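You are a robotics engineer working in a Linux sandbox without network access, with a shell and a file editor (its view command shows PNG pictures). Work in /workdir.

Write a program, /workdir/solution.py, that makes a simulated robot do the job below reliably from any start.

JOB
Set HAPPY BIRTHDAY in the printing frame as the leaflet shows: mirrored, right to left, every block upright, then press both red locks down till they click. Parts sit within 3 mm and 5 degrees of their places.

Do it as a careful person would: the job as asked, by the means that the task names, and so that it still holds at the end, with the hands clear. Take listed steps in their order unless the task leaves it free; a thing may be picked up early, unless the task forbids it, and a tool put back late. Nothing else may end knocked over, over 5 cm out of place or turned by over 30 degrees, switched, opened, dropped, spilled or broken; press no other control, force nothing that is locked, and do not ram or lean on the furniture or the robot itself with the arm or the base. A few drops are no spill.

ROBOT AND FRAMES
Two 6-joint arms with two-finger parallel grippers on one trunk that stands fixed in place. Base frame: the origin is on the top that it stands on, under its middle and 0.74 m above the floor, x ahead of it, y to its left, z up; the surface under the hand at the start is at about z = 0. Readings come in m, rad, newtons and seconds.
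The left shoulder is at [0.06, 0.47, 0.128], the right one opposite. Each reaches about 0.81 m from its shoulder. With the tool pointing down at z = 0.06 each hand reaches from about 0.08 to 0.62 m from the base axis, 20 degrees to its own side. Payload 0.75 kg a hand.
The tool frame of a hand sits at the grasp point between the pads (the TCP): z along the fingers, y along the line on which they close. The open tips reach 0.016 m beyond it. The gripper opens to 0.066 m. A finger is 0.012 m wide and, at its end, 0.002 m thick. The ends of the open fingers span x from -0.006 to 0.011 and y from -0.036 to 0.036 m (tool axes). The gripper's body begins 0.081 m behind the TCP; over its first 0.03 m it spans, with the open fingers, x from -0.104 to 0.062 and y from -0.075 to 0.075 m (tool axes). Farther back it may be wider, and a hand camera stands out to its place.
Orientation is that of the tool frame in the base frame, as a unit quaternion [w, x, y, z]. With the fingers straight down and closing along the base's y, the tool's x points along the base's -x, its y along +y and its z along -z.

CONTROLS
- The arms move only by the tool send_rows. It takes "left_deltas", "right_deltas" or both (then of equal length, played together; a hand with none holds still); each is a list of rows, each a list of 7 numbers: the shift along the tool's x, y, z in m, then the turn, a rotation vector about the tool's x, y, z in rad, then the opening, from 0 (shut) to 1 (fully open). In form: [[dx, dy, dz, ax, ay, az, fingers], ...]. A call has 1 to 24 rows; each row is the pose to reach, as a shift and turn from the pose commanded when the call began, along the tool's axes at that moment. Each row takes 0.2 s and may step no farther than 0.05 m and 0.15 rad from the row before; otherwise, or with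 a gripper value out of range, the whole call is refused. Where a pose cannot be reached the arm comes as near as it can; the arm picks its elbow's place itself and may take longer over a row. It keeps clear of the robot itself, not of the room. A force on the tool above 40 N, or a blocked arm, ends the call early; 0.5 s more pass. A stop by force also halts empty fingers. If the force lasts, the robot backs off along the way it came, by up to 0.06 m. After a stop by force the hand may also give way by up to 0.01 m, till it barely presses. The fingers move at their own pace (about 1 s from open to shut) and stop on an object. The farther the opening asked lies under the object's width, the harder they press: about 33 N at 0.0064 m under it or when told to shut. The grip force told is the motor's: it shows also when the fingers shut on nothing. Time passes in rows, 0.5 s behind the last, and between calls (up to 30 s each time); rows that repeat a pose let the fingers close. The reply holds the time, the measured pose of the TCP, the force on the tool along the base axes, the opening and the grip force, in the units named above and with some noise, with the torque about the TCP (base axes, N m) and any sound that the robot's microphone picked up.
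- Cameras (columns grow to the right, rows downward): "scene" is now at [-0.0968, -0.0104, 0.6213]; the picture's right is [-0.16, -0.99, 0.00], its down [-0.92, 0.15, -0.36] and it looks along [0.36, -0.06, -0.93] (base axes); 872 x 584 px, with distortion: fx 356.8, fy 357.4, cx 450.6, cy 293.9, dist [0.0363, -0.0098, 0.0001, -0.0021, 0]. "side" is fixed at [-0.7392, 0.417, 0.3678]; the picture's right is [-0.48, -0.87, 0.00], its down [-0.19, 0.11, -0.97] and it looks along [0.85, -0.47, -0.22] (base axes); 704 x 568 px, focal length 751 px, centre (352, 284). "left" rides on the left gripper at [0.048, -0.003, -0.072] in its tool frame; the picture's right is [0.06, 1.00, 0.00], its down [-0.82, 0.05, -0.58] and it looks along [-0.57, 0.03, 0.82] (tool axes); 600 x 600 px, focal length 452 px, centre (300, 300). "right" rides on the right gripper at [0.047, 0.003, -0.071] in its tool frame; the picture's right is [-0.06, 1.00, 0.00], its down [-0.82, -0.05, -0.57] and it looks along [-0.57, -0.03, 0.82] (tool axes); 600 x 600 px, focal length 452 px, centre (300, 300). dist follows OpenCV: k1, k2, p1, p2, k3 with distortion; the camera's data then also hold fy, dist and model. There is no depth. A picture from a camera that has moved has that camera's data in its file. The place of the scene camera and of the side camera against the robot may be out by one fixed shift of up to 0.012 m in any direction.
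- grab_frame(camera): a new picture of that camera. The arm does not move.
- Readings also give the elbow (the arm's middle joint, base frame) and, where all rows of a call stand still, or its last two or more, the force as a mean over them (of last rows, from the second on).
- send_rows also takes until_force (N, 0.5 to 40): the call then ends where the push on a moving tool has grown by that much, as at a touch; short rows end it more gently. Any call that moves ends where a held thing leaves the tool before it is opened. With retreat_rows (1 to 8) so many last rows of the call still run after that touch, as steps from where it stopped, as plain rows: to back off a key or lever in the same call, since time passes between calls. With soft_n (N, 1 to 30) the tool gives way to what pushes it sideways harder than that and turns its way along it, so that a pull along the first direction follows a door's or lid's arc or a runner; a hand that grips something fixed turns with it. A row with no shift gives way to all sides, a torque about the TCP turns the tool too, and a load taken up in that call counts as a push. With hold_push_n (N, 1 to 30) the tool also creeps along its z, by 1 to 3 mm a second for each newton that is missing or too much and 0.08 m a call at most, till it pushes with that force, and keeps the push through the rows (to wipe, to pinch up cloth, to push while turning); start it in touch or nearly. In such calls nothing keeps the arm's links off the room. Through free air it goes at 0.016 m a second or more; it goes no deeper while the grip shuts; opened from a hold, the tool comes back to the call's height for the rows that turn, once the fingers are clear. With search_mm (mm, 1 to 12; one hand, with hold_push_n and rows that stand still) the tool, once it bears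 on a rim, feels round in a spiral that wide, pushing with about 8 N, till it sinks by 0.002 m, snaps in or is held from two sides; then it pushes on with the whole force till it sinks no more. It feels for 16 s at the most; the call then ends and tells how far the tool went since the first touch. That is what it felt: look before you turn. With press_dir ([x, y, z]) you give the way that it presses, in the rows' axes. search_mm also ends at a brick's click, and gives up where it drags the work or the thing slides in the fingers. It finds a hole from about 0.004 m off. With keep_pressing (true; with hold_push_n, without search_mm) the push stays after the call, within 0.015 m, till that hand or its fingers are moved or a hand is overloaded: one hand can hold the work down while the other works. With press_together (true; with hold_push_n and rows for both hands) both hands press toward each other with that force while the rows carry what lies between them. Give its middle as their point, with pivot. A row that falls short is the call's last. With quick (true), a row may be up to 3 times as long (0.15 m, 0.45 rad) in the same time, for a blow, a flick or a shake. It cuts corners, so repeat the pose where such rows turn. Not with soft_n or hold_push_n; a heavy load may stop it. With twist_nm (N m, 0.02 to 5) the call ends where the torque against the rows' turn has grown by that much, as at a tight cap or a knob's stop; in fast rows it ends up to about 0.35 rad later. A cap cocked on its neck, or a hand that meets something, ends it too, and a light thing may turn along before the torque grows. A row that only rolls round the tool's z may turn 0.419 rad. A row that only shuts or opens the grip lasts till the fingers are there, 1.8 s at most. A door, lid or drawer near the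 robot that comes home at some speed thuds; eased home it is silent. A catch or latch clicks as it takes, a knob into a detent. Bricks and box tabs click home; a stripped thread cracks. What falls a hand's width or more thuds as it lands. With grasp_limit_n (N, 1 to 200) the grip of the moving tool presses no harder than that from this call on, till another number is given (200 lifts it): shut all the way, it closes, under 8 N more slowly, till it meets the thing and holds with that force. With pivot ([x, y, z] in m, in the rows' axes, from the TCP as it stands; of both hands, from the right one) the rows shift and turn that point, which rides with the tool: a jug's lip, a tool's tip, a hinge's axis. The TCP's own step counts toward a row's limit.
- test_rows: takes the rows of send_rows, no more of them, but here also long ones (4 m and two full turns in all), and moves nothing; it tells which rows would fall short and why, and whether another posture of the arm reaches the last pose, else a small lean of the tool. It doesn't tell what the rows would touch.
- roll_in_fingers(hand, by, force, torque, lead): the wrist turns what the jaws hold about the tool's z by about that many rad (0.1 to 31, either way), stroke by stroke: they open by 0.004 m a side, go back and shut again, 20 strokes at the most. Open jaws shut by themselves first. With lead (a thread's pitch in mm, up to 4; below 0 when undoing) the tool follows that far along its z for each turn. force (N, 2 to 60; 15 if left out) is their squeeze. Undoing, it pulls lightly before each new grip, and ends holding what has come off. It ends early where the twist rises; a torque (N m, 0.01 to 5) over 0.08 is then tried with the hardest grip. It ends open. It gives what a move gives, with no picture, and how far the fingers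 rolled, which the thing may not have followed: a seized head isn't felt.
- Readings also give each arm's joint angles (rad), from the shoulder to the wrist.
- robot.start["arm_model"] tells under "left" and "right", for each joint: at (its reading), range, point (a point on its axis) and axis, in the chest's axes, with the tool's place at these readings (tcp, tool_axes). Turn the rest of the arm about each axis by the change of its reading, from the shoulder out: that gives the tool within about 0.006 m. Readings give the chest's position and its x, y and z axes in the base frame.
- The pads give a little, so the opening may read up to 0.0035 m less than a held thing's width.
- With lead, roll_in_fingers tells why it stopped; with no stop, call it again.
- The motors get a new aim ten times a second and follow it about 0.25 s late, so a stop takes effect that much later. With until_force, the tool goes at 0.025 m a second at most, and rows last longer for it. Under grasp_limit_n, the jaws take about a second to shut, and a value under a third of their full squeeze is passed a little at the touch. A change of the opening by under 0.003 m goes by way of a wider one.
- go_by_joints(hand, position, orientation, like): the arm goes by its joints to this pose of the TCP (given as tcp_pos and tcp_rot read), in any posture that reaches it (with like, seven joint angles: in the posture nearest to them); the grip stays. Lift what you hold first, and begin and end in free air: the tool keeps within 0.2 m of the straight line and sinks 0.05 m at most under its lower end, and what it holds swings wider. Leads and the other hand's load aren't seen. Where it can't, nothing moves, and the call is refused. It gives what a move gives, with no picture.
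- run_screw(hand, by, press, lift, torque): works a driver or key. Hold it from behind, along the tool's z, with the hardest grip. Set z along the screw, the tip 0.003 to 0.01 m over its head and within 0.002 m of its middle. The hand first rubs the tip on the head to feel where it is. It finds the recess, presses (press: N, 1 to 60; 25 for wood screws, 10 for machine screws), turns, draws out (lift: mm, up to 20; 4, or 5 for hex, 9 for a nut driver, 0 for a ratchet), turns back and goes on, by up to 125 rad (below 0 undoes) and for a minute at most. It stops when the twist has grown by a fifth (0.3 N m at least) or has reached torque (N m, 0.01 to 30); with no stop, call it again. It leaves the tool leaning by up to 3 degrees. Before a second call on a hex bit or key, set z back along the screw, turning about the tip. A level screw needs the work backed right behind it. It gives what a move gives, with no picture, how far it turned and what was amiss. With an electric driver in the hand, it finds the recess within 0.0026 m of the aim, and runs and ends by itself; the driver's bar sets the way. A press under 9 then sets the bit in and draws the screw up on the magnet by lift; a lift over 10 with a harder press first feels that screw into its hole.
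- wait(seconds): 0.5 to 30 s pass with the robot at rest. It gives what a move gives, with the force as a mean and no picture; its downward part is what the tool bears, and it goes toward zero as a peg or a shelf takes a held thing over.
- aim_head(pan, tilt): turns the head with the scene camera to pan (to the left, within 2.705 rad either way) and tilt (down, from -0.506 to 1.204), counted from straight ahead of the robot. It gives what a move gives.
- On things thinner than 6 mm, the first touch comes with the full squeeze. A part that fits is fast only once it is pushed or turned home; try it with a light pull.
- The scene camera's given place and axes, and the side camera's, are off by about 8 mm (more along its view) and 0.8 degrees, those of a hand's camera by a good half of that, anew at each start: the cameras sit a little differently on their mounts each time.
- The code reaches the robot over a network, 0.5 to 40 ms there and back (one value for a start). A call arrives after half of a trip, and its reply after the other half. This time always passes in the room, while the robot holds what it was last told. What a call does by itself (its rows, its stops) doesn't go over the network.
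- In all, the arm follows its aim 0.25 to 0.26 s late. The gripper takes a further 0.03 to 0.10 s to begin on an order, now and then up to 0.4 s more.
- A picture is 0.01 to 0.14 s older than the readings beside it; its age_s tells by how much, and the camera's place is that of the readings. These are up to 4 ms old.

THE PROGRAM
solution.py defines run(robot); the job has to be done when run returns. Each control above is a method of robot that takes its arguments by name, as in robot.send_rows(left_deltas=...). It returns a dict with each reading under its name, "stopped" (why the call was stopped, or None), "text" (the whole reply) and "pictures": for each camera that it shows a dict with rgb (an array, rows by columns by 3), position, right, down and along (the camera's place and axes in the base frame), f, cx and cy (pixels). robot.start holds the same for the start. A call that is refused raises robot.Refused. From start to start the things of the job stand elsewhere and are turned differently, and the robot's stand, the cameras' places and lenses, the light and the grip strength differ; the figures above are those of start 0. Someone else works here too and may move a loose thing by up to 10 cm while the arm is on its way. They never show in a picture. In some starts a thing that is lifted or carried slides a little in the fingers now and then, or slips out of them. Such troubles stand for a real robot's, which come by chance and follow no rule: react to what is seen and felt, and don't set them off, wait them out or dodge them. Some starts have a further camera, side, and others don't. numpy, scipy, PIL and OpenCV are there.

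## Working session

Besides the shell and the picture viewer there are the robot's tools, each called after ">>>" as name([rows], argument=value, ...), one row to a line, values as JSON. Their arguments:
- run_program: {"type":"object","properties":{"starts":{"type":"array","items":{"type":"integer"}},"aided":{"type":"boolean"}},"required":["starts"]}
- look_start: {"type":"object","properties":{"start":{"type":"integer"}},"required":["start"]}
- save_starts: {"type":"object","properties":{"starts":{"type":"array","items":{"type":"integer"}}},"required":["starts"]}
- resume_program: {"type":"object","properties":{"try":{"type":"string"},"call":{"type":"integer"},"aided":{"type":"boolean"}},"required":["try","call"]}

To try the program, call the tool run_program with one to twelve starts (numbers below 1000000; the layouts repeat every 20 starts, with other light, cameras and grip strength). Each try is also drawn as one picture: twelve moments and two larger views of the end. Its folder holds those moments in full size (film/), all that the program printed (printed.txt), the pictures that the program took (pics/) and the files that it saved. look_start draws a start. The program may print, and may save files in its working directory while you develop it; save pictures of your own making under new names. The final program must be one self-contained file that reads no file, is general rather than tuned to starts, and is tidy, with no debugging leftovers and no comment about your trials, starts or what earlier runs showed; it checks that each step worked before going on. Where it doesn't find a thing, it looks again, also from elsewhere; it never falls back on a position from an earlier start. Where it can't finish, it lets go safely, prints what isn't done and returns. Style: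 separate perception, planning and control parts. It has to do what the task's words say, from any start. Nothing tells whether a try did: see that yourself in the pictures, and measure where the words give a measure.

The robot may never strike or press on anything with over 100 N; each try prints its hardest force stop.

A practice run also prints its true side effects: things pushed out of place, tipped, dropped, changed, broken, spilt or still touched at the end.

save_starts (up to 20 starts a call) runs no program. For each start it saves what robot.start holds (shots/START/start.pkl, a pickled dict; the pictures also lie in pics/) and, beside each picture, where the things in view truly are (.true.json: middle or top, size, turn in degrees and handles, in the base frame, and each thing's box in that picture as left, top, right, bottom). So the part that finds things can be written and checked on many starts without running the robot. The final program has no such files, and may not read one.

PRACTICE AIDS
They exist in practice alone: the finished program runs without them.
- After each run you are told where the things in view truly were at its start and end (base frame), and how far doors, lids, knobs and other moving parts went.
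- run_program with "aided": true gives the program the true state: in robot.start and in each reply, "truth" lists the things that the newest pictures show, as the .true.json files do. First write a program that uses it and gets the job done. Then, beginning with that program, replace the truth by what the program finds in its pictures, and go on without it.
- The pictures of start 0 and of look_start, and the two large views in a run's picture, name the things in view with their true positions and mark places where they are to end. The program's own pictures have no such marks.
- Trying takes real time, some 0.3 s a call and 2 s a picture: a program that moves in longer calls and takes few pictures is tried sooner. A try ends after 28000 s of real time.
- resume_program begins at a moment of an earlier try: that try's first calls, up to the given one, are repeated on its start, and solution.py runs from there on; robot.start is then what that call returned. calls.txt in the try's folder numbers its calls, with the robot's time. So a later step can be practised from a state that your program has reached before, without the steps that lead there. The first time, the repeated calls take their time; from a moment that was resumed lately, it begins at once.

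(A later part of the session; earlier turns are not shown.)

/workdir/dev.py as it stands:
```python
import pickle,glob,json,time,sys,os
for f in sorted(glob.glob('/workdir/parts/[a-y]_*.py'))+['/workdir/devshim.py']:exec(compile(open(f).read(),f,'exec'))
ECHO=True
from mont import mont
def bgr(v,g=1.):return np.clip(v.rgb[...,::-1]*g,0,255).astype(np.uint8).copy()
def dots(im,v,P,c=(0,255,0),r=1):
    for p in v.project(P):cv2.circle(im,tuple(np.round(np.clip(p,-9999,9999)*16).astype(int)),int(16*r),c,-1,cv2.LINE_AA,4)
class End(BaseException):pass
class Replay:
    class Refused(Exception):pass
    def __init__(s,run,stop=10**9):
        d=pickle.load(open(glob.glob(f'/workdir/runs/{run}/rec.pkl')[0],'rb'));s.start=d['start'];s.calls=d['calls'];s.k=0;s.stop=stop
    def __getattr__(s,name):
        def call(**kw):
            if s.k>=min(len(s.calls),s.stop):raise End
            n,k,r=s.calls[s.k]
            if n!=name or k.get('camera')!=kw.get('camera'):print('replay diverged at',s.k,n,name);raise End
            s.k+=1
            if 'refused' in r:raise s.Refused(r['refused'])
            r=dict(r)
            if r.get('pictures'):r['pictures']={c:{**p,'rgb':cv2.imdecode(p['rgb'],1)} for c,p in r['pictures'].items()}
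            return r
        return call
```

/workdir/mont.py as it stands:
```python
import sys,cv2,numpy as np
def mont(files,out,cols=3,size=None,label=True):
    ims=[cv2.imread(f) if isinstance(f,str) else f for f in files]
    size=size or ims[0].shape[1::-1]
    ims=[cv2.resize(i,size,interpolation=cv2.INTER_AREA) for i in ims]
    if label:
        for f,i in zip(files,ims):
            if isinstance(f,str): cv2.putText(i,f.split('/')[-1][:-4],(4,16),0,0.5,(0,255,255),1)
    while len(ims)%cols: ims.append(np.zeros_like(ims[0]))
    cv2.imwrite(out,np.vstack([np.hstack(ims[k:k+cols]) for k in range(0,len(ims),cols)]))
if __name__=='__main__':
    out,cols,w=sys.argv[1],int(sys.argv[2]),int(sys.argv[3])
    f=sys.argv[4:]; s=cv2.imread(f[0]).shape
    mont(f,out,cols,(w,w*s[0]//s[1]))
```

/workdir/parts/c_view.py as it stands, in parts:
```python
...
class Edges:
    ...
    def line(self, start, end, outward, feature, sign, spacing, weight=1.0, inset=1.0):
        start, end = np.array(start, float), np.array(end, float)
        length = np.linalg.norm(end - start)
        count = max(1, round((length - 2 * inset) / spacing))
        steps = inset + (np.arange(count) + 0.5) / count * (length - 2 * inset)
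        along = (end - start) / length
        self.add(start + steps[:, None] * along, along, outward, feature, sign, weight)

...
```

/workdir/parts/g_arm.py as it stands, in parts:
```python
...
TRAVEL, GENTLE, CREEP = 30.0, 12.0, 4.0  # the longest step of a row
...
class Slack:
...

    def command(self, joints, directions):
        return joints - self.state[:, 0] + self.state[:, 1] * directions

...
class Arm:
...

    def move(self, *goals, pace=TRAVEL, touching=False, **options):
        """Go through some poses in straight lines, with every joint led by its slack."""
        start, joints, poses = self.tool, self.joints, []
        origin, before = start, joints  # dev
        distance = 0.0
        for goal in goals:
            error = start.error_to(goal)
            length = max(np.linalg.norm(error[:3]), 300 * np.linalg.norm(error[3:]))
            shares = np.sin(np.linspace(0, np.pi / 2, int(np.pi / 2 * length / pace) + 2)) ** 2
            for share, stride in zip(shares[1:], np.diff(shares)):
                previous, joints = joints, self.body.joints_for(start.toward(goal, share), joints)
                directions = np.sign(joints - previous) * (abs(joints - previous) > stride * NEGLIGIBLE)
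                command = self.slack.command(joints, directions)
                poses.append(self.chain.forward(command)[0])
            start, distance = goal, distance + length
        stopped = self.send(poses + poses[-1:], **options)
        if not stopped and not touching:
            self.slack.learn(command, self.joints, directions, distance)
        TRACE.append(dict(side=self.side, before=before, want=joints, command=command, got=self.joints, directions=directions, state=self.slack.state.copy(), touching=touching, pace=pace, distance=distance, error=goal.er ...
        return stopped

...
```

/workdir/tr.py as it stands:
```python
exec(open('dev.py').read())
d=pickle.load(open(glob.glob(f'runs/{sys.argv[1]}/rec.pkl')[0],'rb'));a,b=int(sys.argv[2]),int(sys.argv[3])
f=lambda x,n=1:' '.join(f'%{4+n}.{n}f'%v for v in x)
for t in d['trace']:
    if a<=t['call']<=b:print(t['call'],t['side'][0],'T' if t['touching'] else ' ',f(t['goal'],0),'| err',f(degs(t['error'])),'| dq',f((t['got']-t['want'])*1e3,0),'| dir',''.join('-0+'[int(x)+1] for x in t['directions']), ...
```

View /workdir/runs/005_start0/film.png

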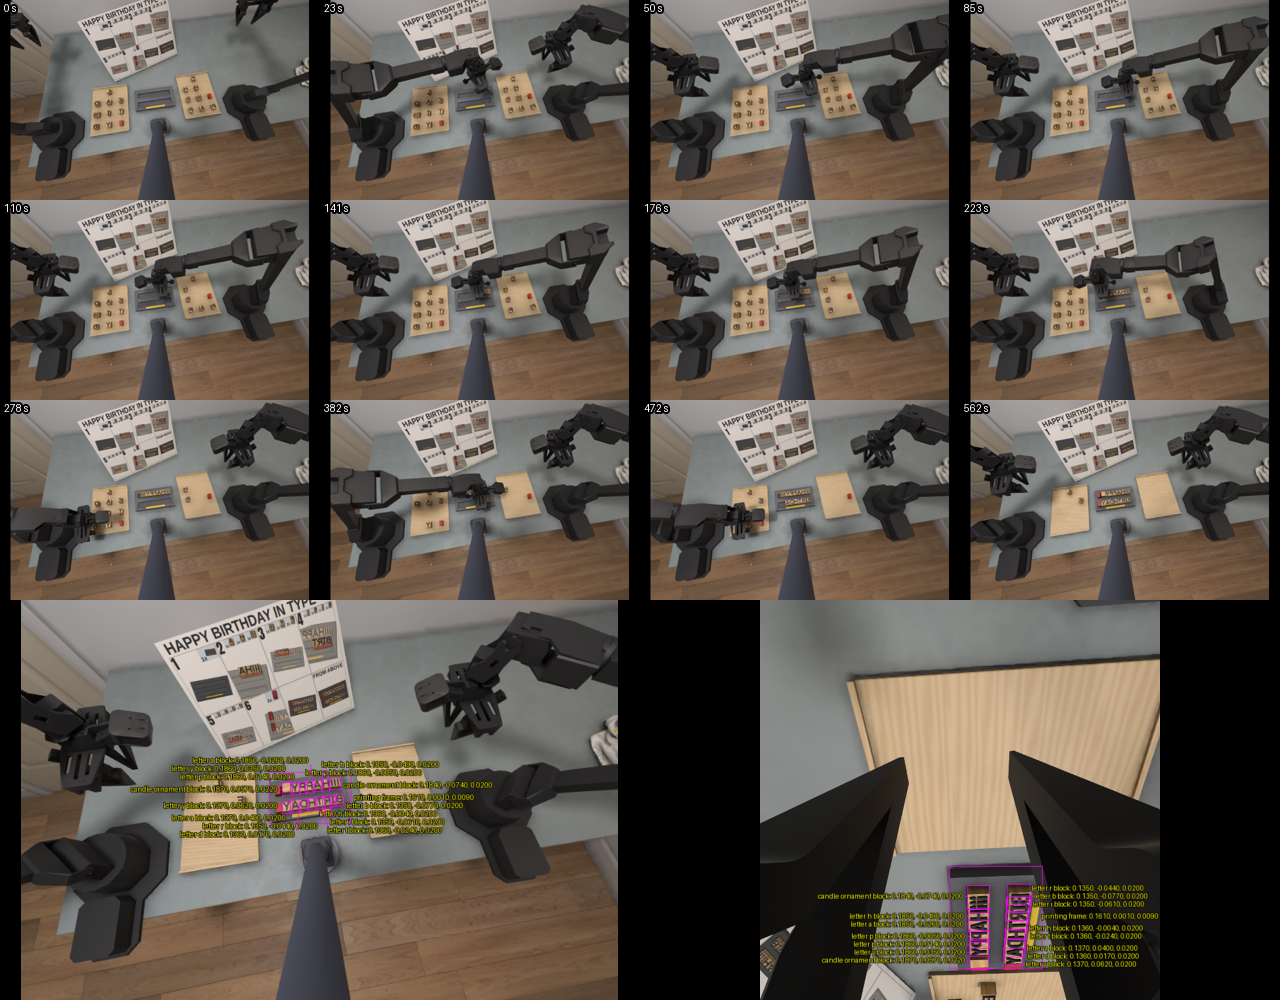

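```bash
cd /workdir; grep -v -e saw -e calib -e mounts runs/005_start0/notes.txt | sed -n '8,50p' | cut -c1-200; grep -e SET -e NOT -e width runs/005_start0/notes.txt| cut -c1-200
```

```text
39: locate 0.89
39: pick candles [0.5 -0.3 1.1] [118.9 -236.6 9.1] -0.07
45: settled 5 [0.2 0.6 -0.4] [-0.2 0.0 -0.2]
46: width 24.50 19.40 [3.1 -0.7 27.3]
49:   held 0.94 1.00 [-0.1 -0.1 -0.0 -0.3 0.5 0.1] frame (0.99 164 [-0.1 -0.1 -0.1 0.0 0.1 -0.0])
49:   in frame [26.6 -73.1 38.2 -0.7 0.6 0.0]
50: settled 0 [-1.3 -0.6 -1.0] [0.2 -0.2 -0.1]
52: settled 1 [-0.7 0.2 0.3] [-0.0 -0.2 0.1]
53:   held 0.95 0.99 [-0.0 -0.0 0.1 0.1 -0.1 -0.0] frame (0.99 201 [0.1 0.0 0.2 0.1 0.1 -0.0])
53:   in frame [24.7 -70.7 19.2 0.2 -0.2 -0.1]
55:   held 0.93 0.64 [-0.1 -0.5 0.4 -0.6 0.1 0.1] frame (0.98 191 [-0.4 -0.1 -0.0 -0.0 0.0 0.1])
55:   in frame [24.5 -72.4 9.2 -0.5 -0.0 0.0]
57:   held 0.95 0.68 [0.2 1.6 -1.3 1.8 0.4 0.3] frame (0.98 191 [0.3 0.0 0.1 0.1 0.0 -0.1])
57:   in frame [24.6 -72.5 8.0 2.1 0.4 0.5]
60: SET candles 0.96 [-0.4 1.5 0.9 1.4 0.5 0.2] 1.00
62: locate 0.88
62: pick H [-0.1 -0.7 2.0] [178.7 -237.1 9.4] 0.55
66: settled 3 [-0.7 0.4 0.1] [0.2 -0.2 -0.3]
67: width 24.50 18.50 [4.1 -0.2 26.8]
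70:   held 0.75 0.80 [-0.1 0.8 -0.4 0.5 0.4 -0.1] frame (1.00 165 [0.1 -0.0 0.1 -0.0 0.1 0.1])
70:   in frame [27.7 -47.0 38.9 0.2 0.3 -0.1]
72: settled 1 [-0.3 0.7 -0.6] [0.1 0.2 -0.1]
75: settled 2 [0.4 0.4 0.2] [-0.1 0.2 0.1]
76:   held 0.75 0.53 [-0.2 -1.2 -1.2 -4.2 0.6 0.1] frame (0.99 175 [-0.1 0.1 0.1 0.1 -0.0 -0.1])
76:   in frame [24.5 -48.6 18.1 -4.4 0.7 0.0]
78:   held 0.69 0.26 [0.4 -0.7 -3.1 -5.8 -0.0 0.7] frame (0.99 156 [0.3 -0.2 0.0 0.2 -0.0 -0.0])
78:   in frame [25.3 -47.1 4.6 -6.1 -0.1 0.9]
80:   held 0.68 0.50 [-0.1 0.8 -1.0 0.3 0.1 0.1] frame (0.99 162 [-0.1 -0.1 -0.1 -0.1 0.1 0.1])
80:   in frame [24.7 -48.8 6.3 0.3 -0.3 0.3]
83: SET H 0.34 [0.1 0.2 -1.2 0.5 -0.2 0.9] 0.99
85: locate 0.90
85: pick A [-0.2 -0.1 1.1] [58.6 -236.7 10.0] -1.97
87: settled 1 [-0.7 -0.4 -0.5] [-0.2 -0.1 -0.4]
88: width 24.50 17.70 [4.0 0.3 27.4]
91:   held 0.75 0.88 [-0.1 -1.4 -1.1 -0.4 0.1 0.7] frame (1.00 155 [0.0 0.2 -0.0 -0.1 -0.2 0.0])
91:   in frame [27.0 -29.2 33.0 -1.1 0.5 0.5]
92: settled 0 [-0.0 0.0 0.9] [-0.0 0.3 0.2]
93: settled 0 [-0.7 -0.3 -1.1] [0.0 0.0 0.2]
94:   held 0.87 0.47 [-0.1 0.9 0.8 3.3 0.3 -0.3] frame (0.99 160 [0.0 -0.1 0.1 0.0 0.1 -0.0])
94:   in frame [25.1 -23.2 21.3 3.3 0.1 -0.4]
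96:   held 0.75 0.36 [0.1 -1.9 -0.1 -5.1 -0.3 0.7] frame (0.99 144 [-0.2 0.1 -0.1 0.1 0.0 0.0])
96:   in frame [25.2 -27.0 9.8 -5.1 -0.4 0.5]
98:   held 0.75 0.29 [0.1 -0.0 0.2 0.3 -0.1 -0.2] frame (0.99 145 [0.1 0.0 0.2 0.0 0.0 0.0])
46: width 24.50 19.40 [3.1 -0.7 27.3]
60: SET candles 0.96 [-0.4 1.5 0.9 1.4 0.5 0.2] 1.00
67: width 24.50 18.50 [4.1 -0.2 26.8]
83: SET H 0.34 [0.1 0.2 -1.2 0.5 -0.2 0.9] 0.99
88: width 24.50 17.70 [4.0 0.3 27.4]
101: SET A 0.89 [-0.0 1.8 2.6 0.9 -0.4 -0.4] 0.99
108: width 24.50 18.80 [3.3 -0.0 27.6]
128: SET P 1.00 [-0.3 -0.3 2.2 -0.5 -0.2 -0.5] 0.98
135: width 24.50 18.50 [2.8 0.4 27.2]
149: SET P 0.94 [-0.3 -0.6 1.6 0.0 -0.2 -0.2] 0.98
158: width 24.50 19.30 [2.3 -1.2 26.7]
177: SET Y 0.89 [-0.5 1.0 -0.2 0.7 -0.0 -0.2] 0.93
183: width 24.50 19.10 [2.9 0.2 26.2]
203: SET candles 0.99 [0.2 1.0 2.1 0.6 0.3 -0.2] 0.92
208: width 24.50 19.10 [2.7 1.2 26.6]
223: SET B 1.00 [0.2 0.8 2.6 -0.5 0.3 -0.2] 1.00
231: width 24.50 19.20 [0.6 0.6 27.0]
246: SET I 1.00 [-0.1 1.3 2.4 0.0 0.0 0.3] 0.97
252: width 24.50 19.60 [2.5 1.2 27.0]
267: SET R 0.97 [0.1 1.1 1.4 0.8 -0.2 -0.6] 0.99
275: width 24.50 18.90 [2.5 0.0 26.3]
289: SET T 0.94 [0.2 1.1 1.2 -0.3 -0.7 0.2] 0.99
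295: width 24.50 18.20 [3.2 -1.1 27.3]
308: SET H 0.81 [-0.0 -0.3 2.7 0.4 -0.4 -0.3] 0.98
314: width 24.50 19.10 [3.7 0.1 26.2]
327: SET D 0.89 [0.2 1.7 2.9 -0.3 -0.3 0.2] 0.97
334: width 24.50 18.50 [2.8 -1.0 26.1]
347: SET A 0.94 [0.0 1.2 2.7 -0.4 0.1 -0.6] 0.97
355: width 24.50 18.10 [4.2 0.5 26.8]
369: SET Y 0.97 [-0.0 1.0 1.4 -0.4 0.1 0.1] 0.99
375: width 24.10 18.90 [3.4 -0.3 26.4]
384: NOT settled [1.7 0.3 3.5] [-0.2 0.5 0.1]
390: NOT settled [1.0 -0.3 2.1] [-0.1 0.5 0.1]
396: SET lock 0.72 [0.3 0.1 2.6 -0.5 -0.5 -0.1] 0.88
402: width 24.10 19.40 [2.8 0.5 27.5]
415: SET lock 0.90 [-0.7 -0.5 2.8 -7.0 0.9 -0.2] 0.99
```

```bash
cd /workdir; sed -n '/^37[0-9]/,$p' runs/005_start0/notes.txt | cut -c1-200; python3 tr.py 005_start0 376 420; python3 mont.py v/a.png 4 480 $(ls runs/005_start0/pics/*.png | sort | tail -12)
```

```text
372: locate 0.84
372: pick lock [-0.0 -0.1 0.1] [118.6 -296.0 7.1] 0.10
374: settled 1 [0.7 0.2 0.5] [-0.2 -0.1 0.1]
375: width 24.10 18.90 [3.4 -0.3 26.4]
378:   held 0.00 1.00 [0.1 0.0 -1.2 -0.4 0.1 -0.1] frame (0.90 47 [0.3 0.0 0.2 0.0 0.2 0.1])
378:   in frame [26.7 79.8 30.8 -1.0 -0.2 -0.4]
384: NOT settled [1.7 0.3 3.5] [-0.2 0.5 0.1]
390: NOT settled [1.0 -0.3 2.1] [-0.1 0.5 0.1]
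391:   held 0.00 0.61 [-0.2 -0.3 0.8 0.3 -0.1 0.0] frame (0.92 45 [-0.2 -0.0 0.1 0.0 0.1 -0.1])
391:   in frame [25.1 78.5 18.1 -0.3 -0.1 0.0]
393:   held 0.00 0.39 [0.1 0.0 0.3 -0.2 0.1 -0.3] frame (0.89 41 [0.3 -0.2 0.1 0.1 -0.1 0.1])
393:   in frame [25.7 80.8 8.8 -0.4 -0.0 -0.3]
396: SET lock 0.72 [0.3 0.1 2.6 -0.5 -0.5 -0.1] 0.88
400: locate 1.00
400: pick lock [0.4 0.7 0.0] [50.4 181.0 6.9] -1.20
401: settled 0 [-0.3 -0.5 -0.6] [-0.0 0.1 0.0]
402: width 24.10 19.40 [2.8 0.5 27.5]
405:   held 0.00 1.00 [0.1 -0.9 0.6 1.4 0.1 -0.1] frame (0.99 141 [-0.1 0.2 -0.1 0.1 0.1 -0.0])
405:   in frame [-24.8 79.9 40.0 2.0 0.1 -0.3]
408: settled 2 [-0.2 0.5 0.6] [-0.1 -0.3 -0.1]
409: settled 0 [0.6 0.1 -0.1] [-0.0 -0.2 -0.1]
410:   held 0.00 1.00 [-0.0 0.3 0.5 1.0 -0.3 -0.4] frame (0.98 120 [0.2 0.2 0.3 0.0 -0.1 0.1])
410:   in frame [-25.0 80.7 19.8 0.8 -0.3 -0.3]
412:   held 0.00 0.84 [-0.5 -2.8 -0.3 -9.5 -0.2 -0.5] frame (0.99 109 [-0.0 0.2 0.6 -0.1 -0.1 0.0])
412:   in frame [-25.9 77.9 8.2 -9.3 -0.0 -0.3]
415: SET lock 0.90 [-0.7 -0.5 2.8 -7.0 0.9 -0.2] 0.99
376 r    119 -292   71 | err  -0.2  -0.7   0.1   0.5  -0.2  -0.0 | dq    1  -11    7   -1   -6    2 | dir 0--0+0 | F   -1    0   -2
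377 r    188   83   70 | err   1.7   0.1 -11.9  -0.6  -0.2  -0.1 | dq   -1   18    5   -5  -14    1 | dir ++-+++ | F   -1   -7    1
379 r    188   83   62 | err   1.6   0.0  -3.2  -0.2  -0.0  -0.1 | dq   -2    8   -4   -1   -0   -1 | dir 0-++-- | F    2    8    3
380 r    188   83   62 | err   1.6  -0.5  -3.1  -0.2  -0.0  -0.1 | dq   -3    5    2   -1   -3   -1 | dir +-+000 | F    2    7    1
381 r    188   83   62 | err   0.5   0.5   2.1  -0.0  -0.0  -0.1 | dq   -0    4  -15   -1   11    1 | dir +--0+0 | F   -0   -4   -2
382 r    188   83   62 | err   0.4  -0.5  -4.0  -0.3   0.1  -0.1 | dq   -1    5    3   -0   -3    1 | dir 0-+0-0 | F    2    7    0
383 r    188   83   62 | err   0.3   0.8  -1.0   0.1  -0.0  -0.1 | dq   -0    3   -2   -0   -3    1 | dir +--0+0 | F    2    7   -1
384 r    188   83   62 | err  -0.4  -1.7  -3.6  -0.4   0.2  -0.1 | dq   -1    1   10    2   -2    1 | dir 0-+0+0 | F    2    8   -1
385 r    188   83   47 | err  -0.3   3.2   6.8   1.0  -0.1  -0.1 | dq    1   -6  -11    2   -1    2 | dir +++0-0 | F    1    1    5
386 r    188   83   47 | err   0.1   2.0   2.8   0.8  -0.0  -0.1 | dq   -0   -5    1    3   -9    1 | dir -++-00 | F    0    3    3
387 r    188   83   47 | err   0.1   2.1   2.3   0.7   0.1  -0.1 | dq   -1   -3   -3    4   -6    0 | dir 0+--+0 | F   -1    3    2
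388 r    188   83   47 | err  -0.0  -3.5  -6.5  -1.1   0.1  -0.1 | dq   -0    6   11   -4    2    1 | dir 0++-+0 | F   -1   -3    1
389 r    188   83   47 | err  -1.1  -1.2  -3.2  -0.4   0.4  -0.1 | dq   -0    4    3    5    2    0 | dir 0--+-0 | F   -0   -1   -2
390 r    188   83   47 | err   0.3  -1.0  -2.1  -0.5   0.1  -0.1 | dq   -1    7   -6    0    9    0 | dir 0----0 | F    0   -0   -1
392 r T  188   84   35 | err   0.6   0.7   0.7  -0.1  -0.2   0.0 | dq    1    6  -13   -4    9    1 | dir 0++0-0 | F   -1   -1    3
395 r    188   84   73 | err   0.5  -0.6   0.2  -0.4  -0.3   0.1 | dq    1    5  -10   -6   11   -0 | dir 0--0+0 | F    0   -1   -3
398 r    190 -330  190 | err   0.4  -2.2   7.2   1.2  -1.4  -0.1 | dq   -6  -30   -5   -3    3   -5 | dir --+0+- | F    1    1    1
399 l     50  178   74 | err  -0.6   2.9  -2.7   0.3   0.0  -0.1 | dq    2   -1   12    1   -6   -0 | dir ++-+-+ | F    1    2   -0
401 l     50  178   35 | err  -0.6  -0.3   0.6   0.1  -0.0  -0.0 | dq    2    0   -3   -0    4    2 | dir 0++0-0 | F    0   -0    1
403 l     50  178   71 | err  -0.1  -0.7   0.5   0.1   0.1   0.2 | dq   -1    2   -4    3    4    1 | dir ---0+0 | F   -0   -1   -2
404 l    133   77   71 | err   0.0   0.6  -4.7   0.7   0.0  -0.1 | dq    0   12   -0   -2    0   -1 | dir -+--+- | F   -1    3   -1
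406 l    133   79   61 | err  -0.9  -0.7   1.0   0.1   0.2   0.2 | dq    1    1   -5    4    7    3 | dir --++-0 | F   -1   -3   -1
407 l    133   79   61 | err   0.2  -0.7  -0.5  -0.5  -0.0   0.1 | dq   -1   -2    5    1  -11    2 | dir --+--0 | F   -0   -3   -1
408 l    133   79   61 | err   0.5  -0.3  -0.6  -0.3  -0.0   0.1 | dq   -1   -1    4    0   -9   -0 | dir 0+-0+0 | F   -1    2    0
409 l    133   79   46 | err   0.1   0.6   0.1  -0.2  -0.0   0.1 | dq   -1   -4    6    1   -6    1 | dir +++0-0 | F    0    0    2
411 l T  133   79   35 | err  -0.4   0.9   0.9   0.2   0.0   0.1 | dq    1   -3    1   -1    5    3 | dir -+++-- | F   -0    0    2
414 l    132   81   74 | err  -1.1   0.1  -0.6   0.1   0.2  -0.0 | dq    1    1    1    3   -0   -1 | dir 0--0+0 | F   -0    0   -2
416 l    190  330  190 | err  -0.1   1.0   4.1  -0.2  -0.5   0.3 | dq    1  -10   -8   -4   10    6 | dir ----+- | F    0   -1   -2
417 r    190 -330  190 | err   1.3  -0.4  -3.5  -1.0   0.6  -0.0 | dq   -2   18    0   -4    2   -1 | dir ++++-+ | F    2   -0    1
```

View /workdir/v/a.png

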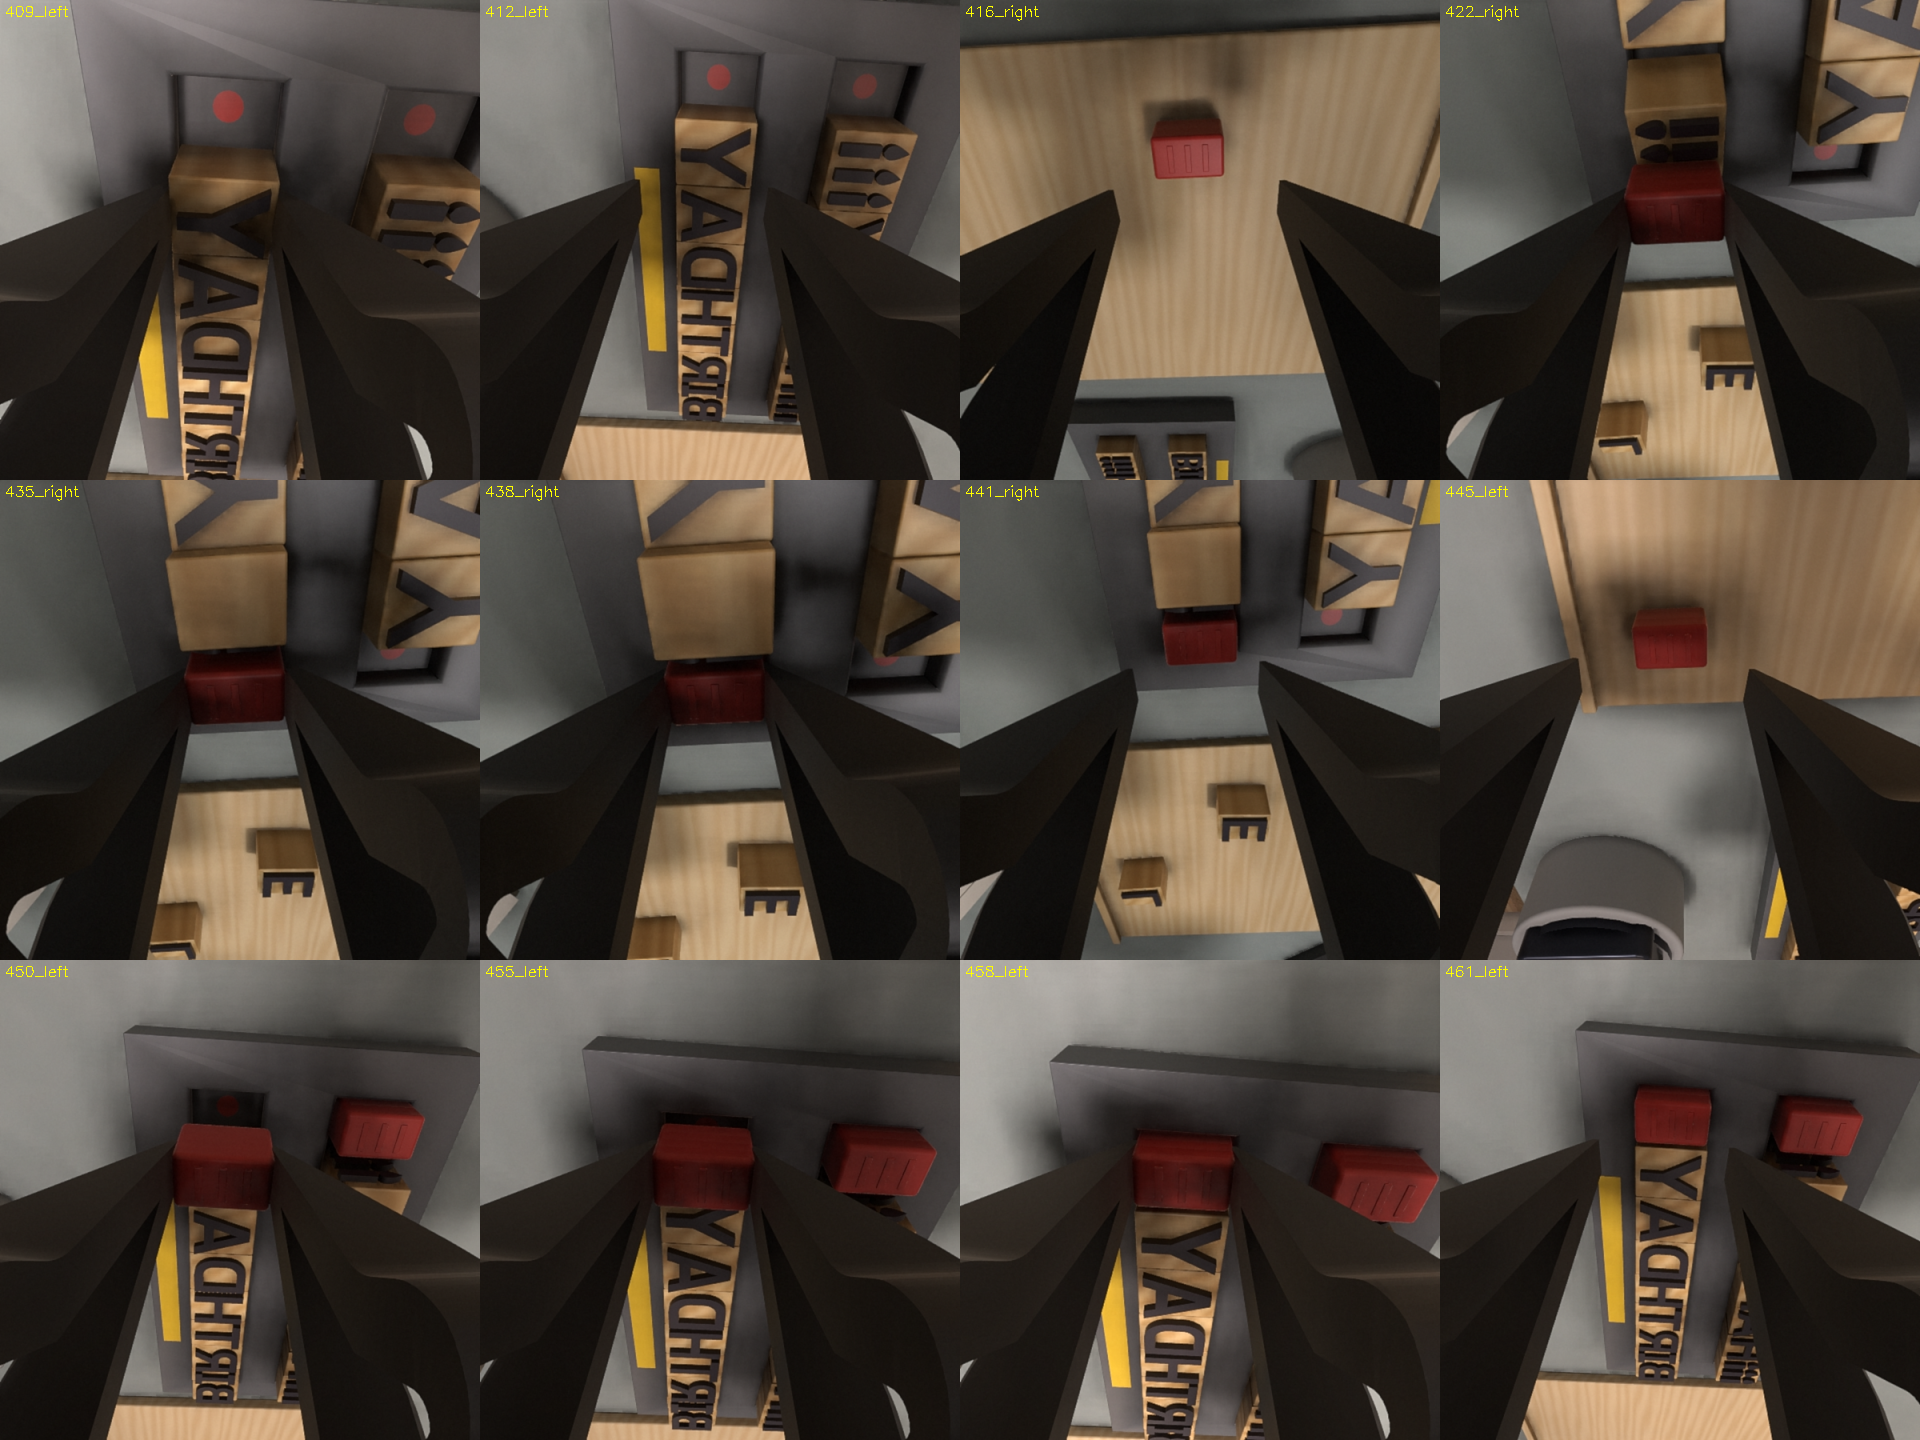

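```bash
cd /workdir; python3 -c "import matplotlib; print(matplotlib.__version__)"; cat > t21.py <<'E'
exec(open('dev.py').read())
import matplotlib;matplotlib.use('Agg');import matplotlib.pyplot as plt
d=pickle.load(open(glob.glob(f'runs/{sys.argv[1]}/rec.pkl')[0],'rb'))
fig,ax=plt.subplots(5,2,figsize=(18,17))
for c,side in enumerate(('left','right')):
    T=[t for t in d['trace'] if t['side']==side and not t['touching']]
    r=np.array([np.hypot(t['goal'][0]-60,abs(t['goal'][1]-(470 if c==0 else -470))) for t in T])
    for j in range(5):
        for t,x in zip(T,r):
            s=t['directions'][j];mv=abs(t['got'][j]-t['before'][j])*1e3
            ax[j,c].plot(x+np.random.uniform(-5,5),(t['got'][j]-t['command'][j])*1e3,{TRAVEL:'s',GENTLE:'o',CREEP:'^'}[t['pace']] if mv>1.5 else 'x',color='bgr'[int(s)+1],ms=3+min(mv,60)/12,mfc='none')
        ax[j,c].set_title(f'{side} j{j+1}');ax[j,c].grid()
plt.tight_layout();plt.savefig('v/a.png',dpi=90)
E
python3 t21.py 005_start0
```

```text
Traceback (most recent call last):
  File "<string>", line 1, in <module>
    import matplotlib; print(matplotlib.__version__)
    ^^^^^^^^^^^^^^^^^
ModuleNotFoundError: No module named 'matplotlib'
Traceback (most recent call last):
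  File "/workdir/t21.py", line 2, in <module>
    import matplotlib;matplotlib.use('Agg');import matplotlib.pyplot as plt
    ^^^^^^^^^^^^^^^^^
ModuleNotFoundError: No module named 'matplotlib'
```

View /workdir/v/a.png

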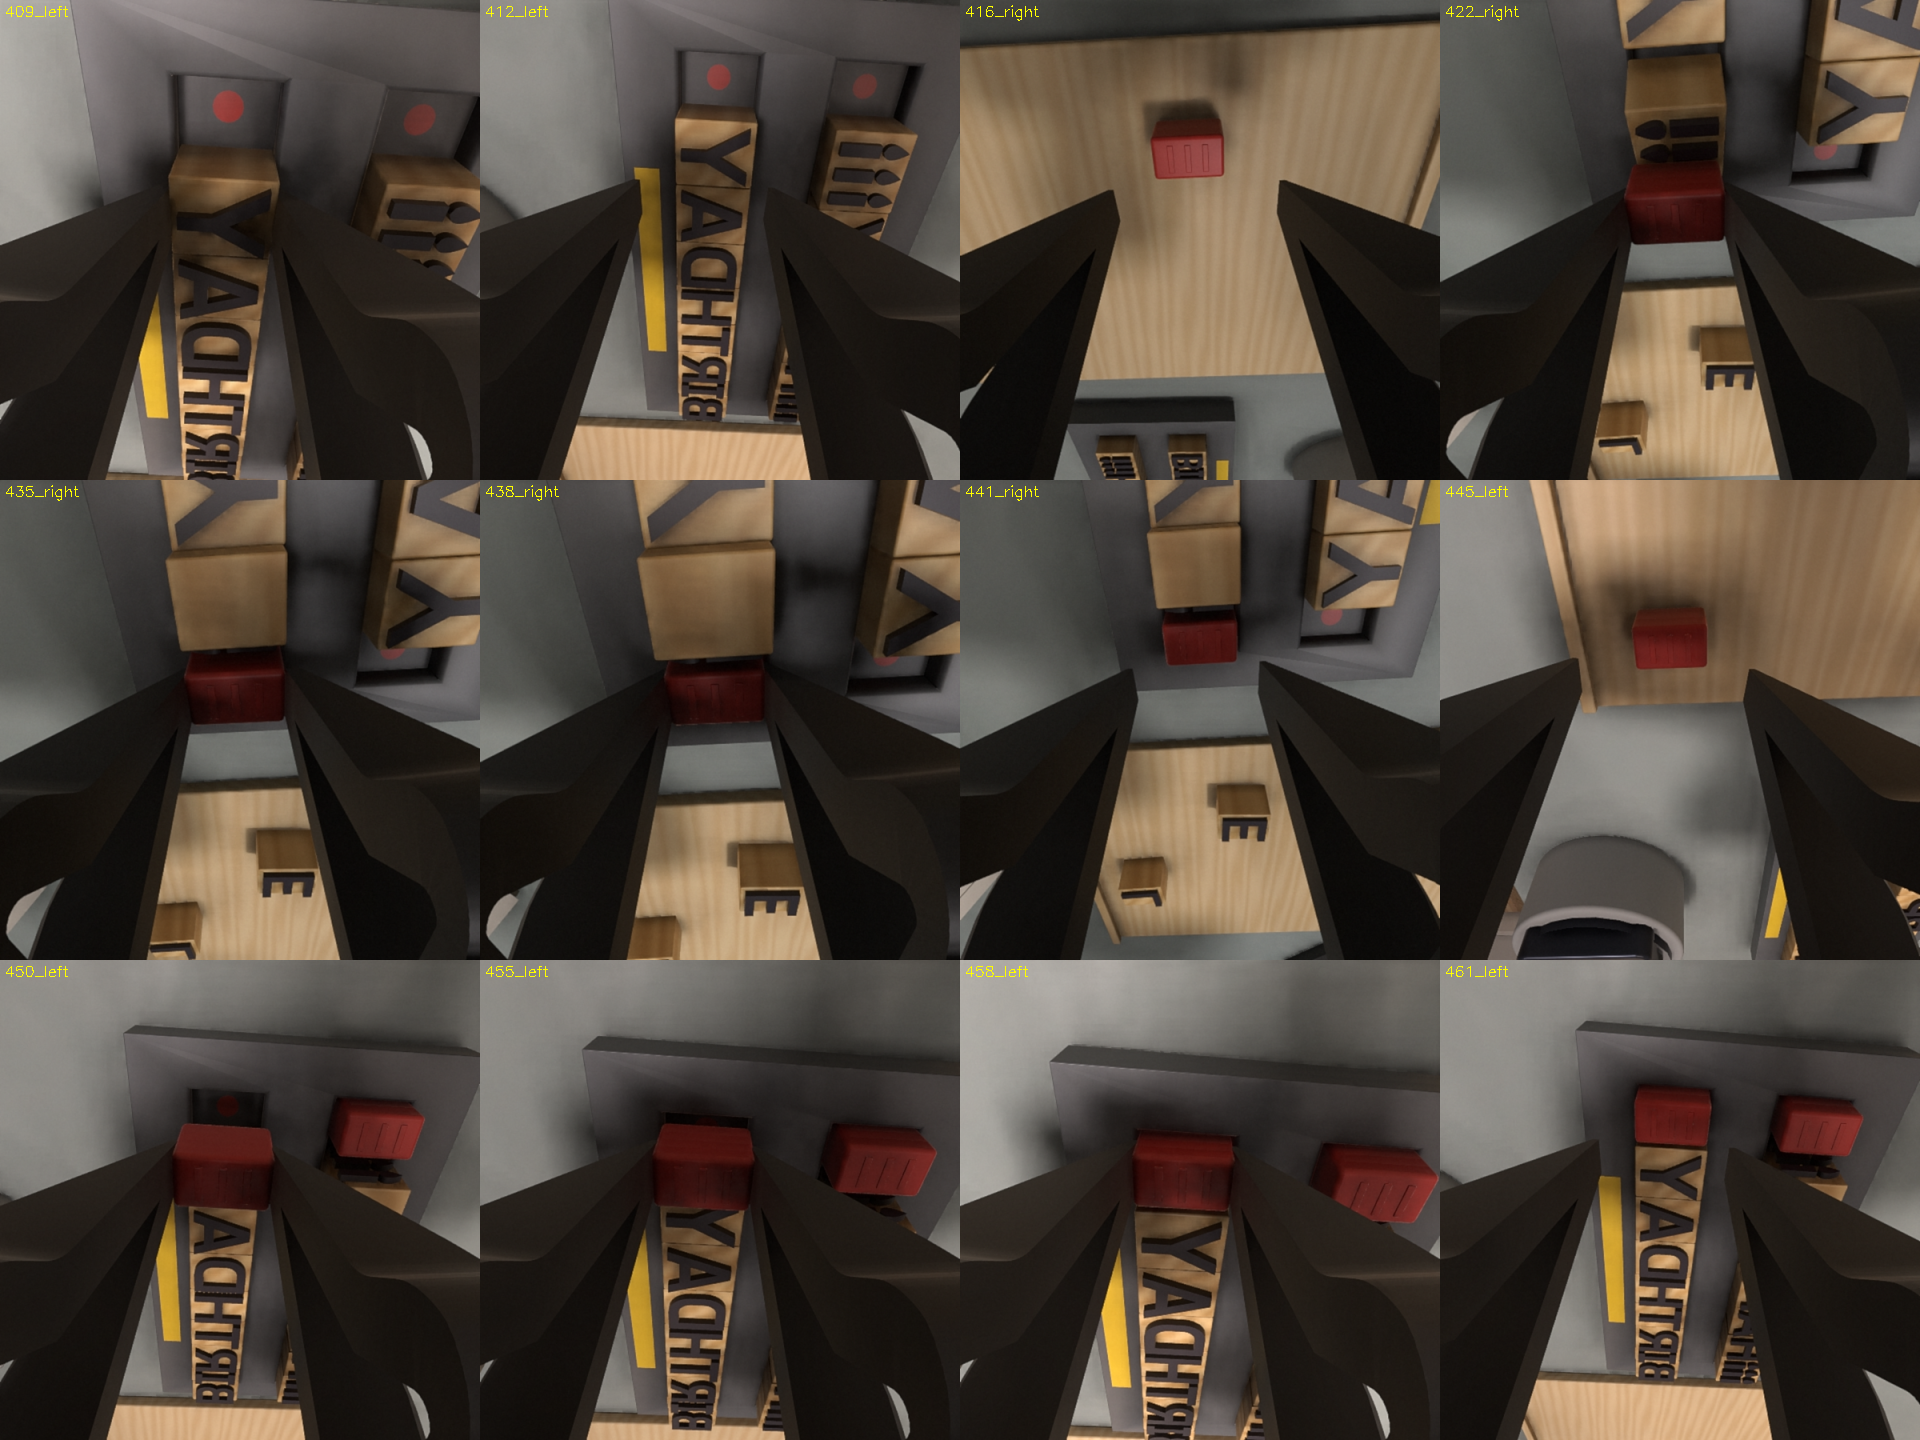

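```bash
cd /workdir; cat > plot.py <<'E'
import cv2,numpy as np
def plot(pts,title,size=(700,260),xr=None,yr=None):
    # pts: (x,y,colour,marker,size)
    X=np.array([p[0] for p in pts]);Y=np.array([p[1] for p in pts]);xr=xr or (X.min(),X.max());yr=yr or (Y.min(),Y.max());im=np.full((size[1],size[0],3),255,np.uint8)
    to=lambda x,y:(int(40+(x-xr[0])/(xr[1]-xr[0]+1e-9)*(size[0]-50)),int(size[1]-20-(y-yr[0])/(yr[1]-yr[0]+1e-9)*(size[1]-30)))
    def ticks(r):
        s=10**np.floor(np.log10((r[1]-r[0])/3+1e-9));s*=5 if (r[1]-r[0])/s>15 else 2 if (r[1]-r[0])/s>8 else 1;return np.arange(np.ceil(r[0]/s),r[1]/s)*s
    for x in ticks(xr):cv2.line(im,to(x,yr[0]),to(x,yr[1]),(220,)*3);cv2.putText(im,'%g'%x,(to(x,0)[0]-10,size[1]-4),0,.4,0)
    for y in ticks(yr):cv2.line(im,to(xr[0],y),to(xr[1],y),(220,)*3);cv2.putText(im,'%g'%y,(2,to(0,y)[1]+4),0,.4,0)
    for x,y,c,m,s in pts:cv2.drawMarker(im,to(x,y),c,m,int(s))
    cv2.putText(im,title,(45,14),0,.5,0);return im
E
cat > t21.py <<'E'
exec(open('dev.py').read())
from plot import plot
d=pickle.load(open(glob.glob(f'runs/{sys.argv[1]}/rec.pkl')[0],'rb'));ims=[]
for j in range(5):
  for c,side in enumerate(('left','right')):
    T=[t for t in d['trace'] if t['side']==side and not t['touching']];P=[]
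    for t in T:
        x=np.hypot(t['goal'][0]-60,abs(t['goal'][1]-(470 if c==0 else -470)))
        s=t['directions'][j];mv=abs(t['got'][j]-t['before'][j])*1e3
        P.append((x+np.random.uniform(-5,5),(t['got'][j]-t['command'][j])*1e3,[(255,0,0),(0,160,0),(0,0,255)][int(s)+1],{TRAVEL:4,GENTLE:3,CREEP:5}[t['pace']] if mv>1.5 else 1,5+min(mv,60)/8))
    ims.append(plot(P,f'{side} j{j+1}'))
mont(ims,'v/a.png',2)
E
python3 t21.py 005_start0
```

```text
(no output)
```

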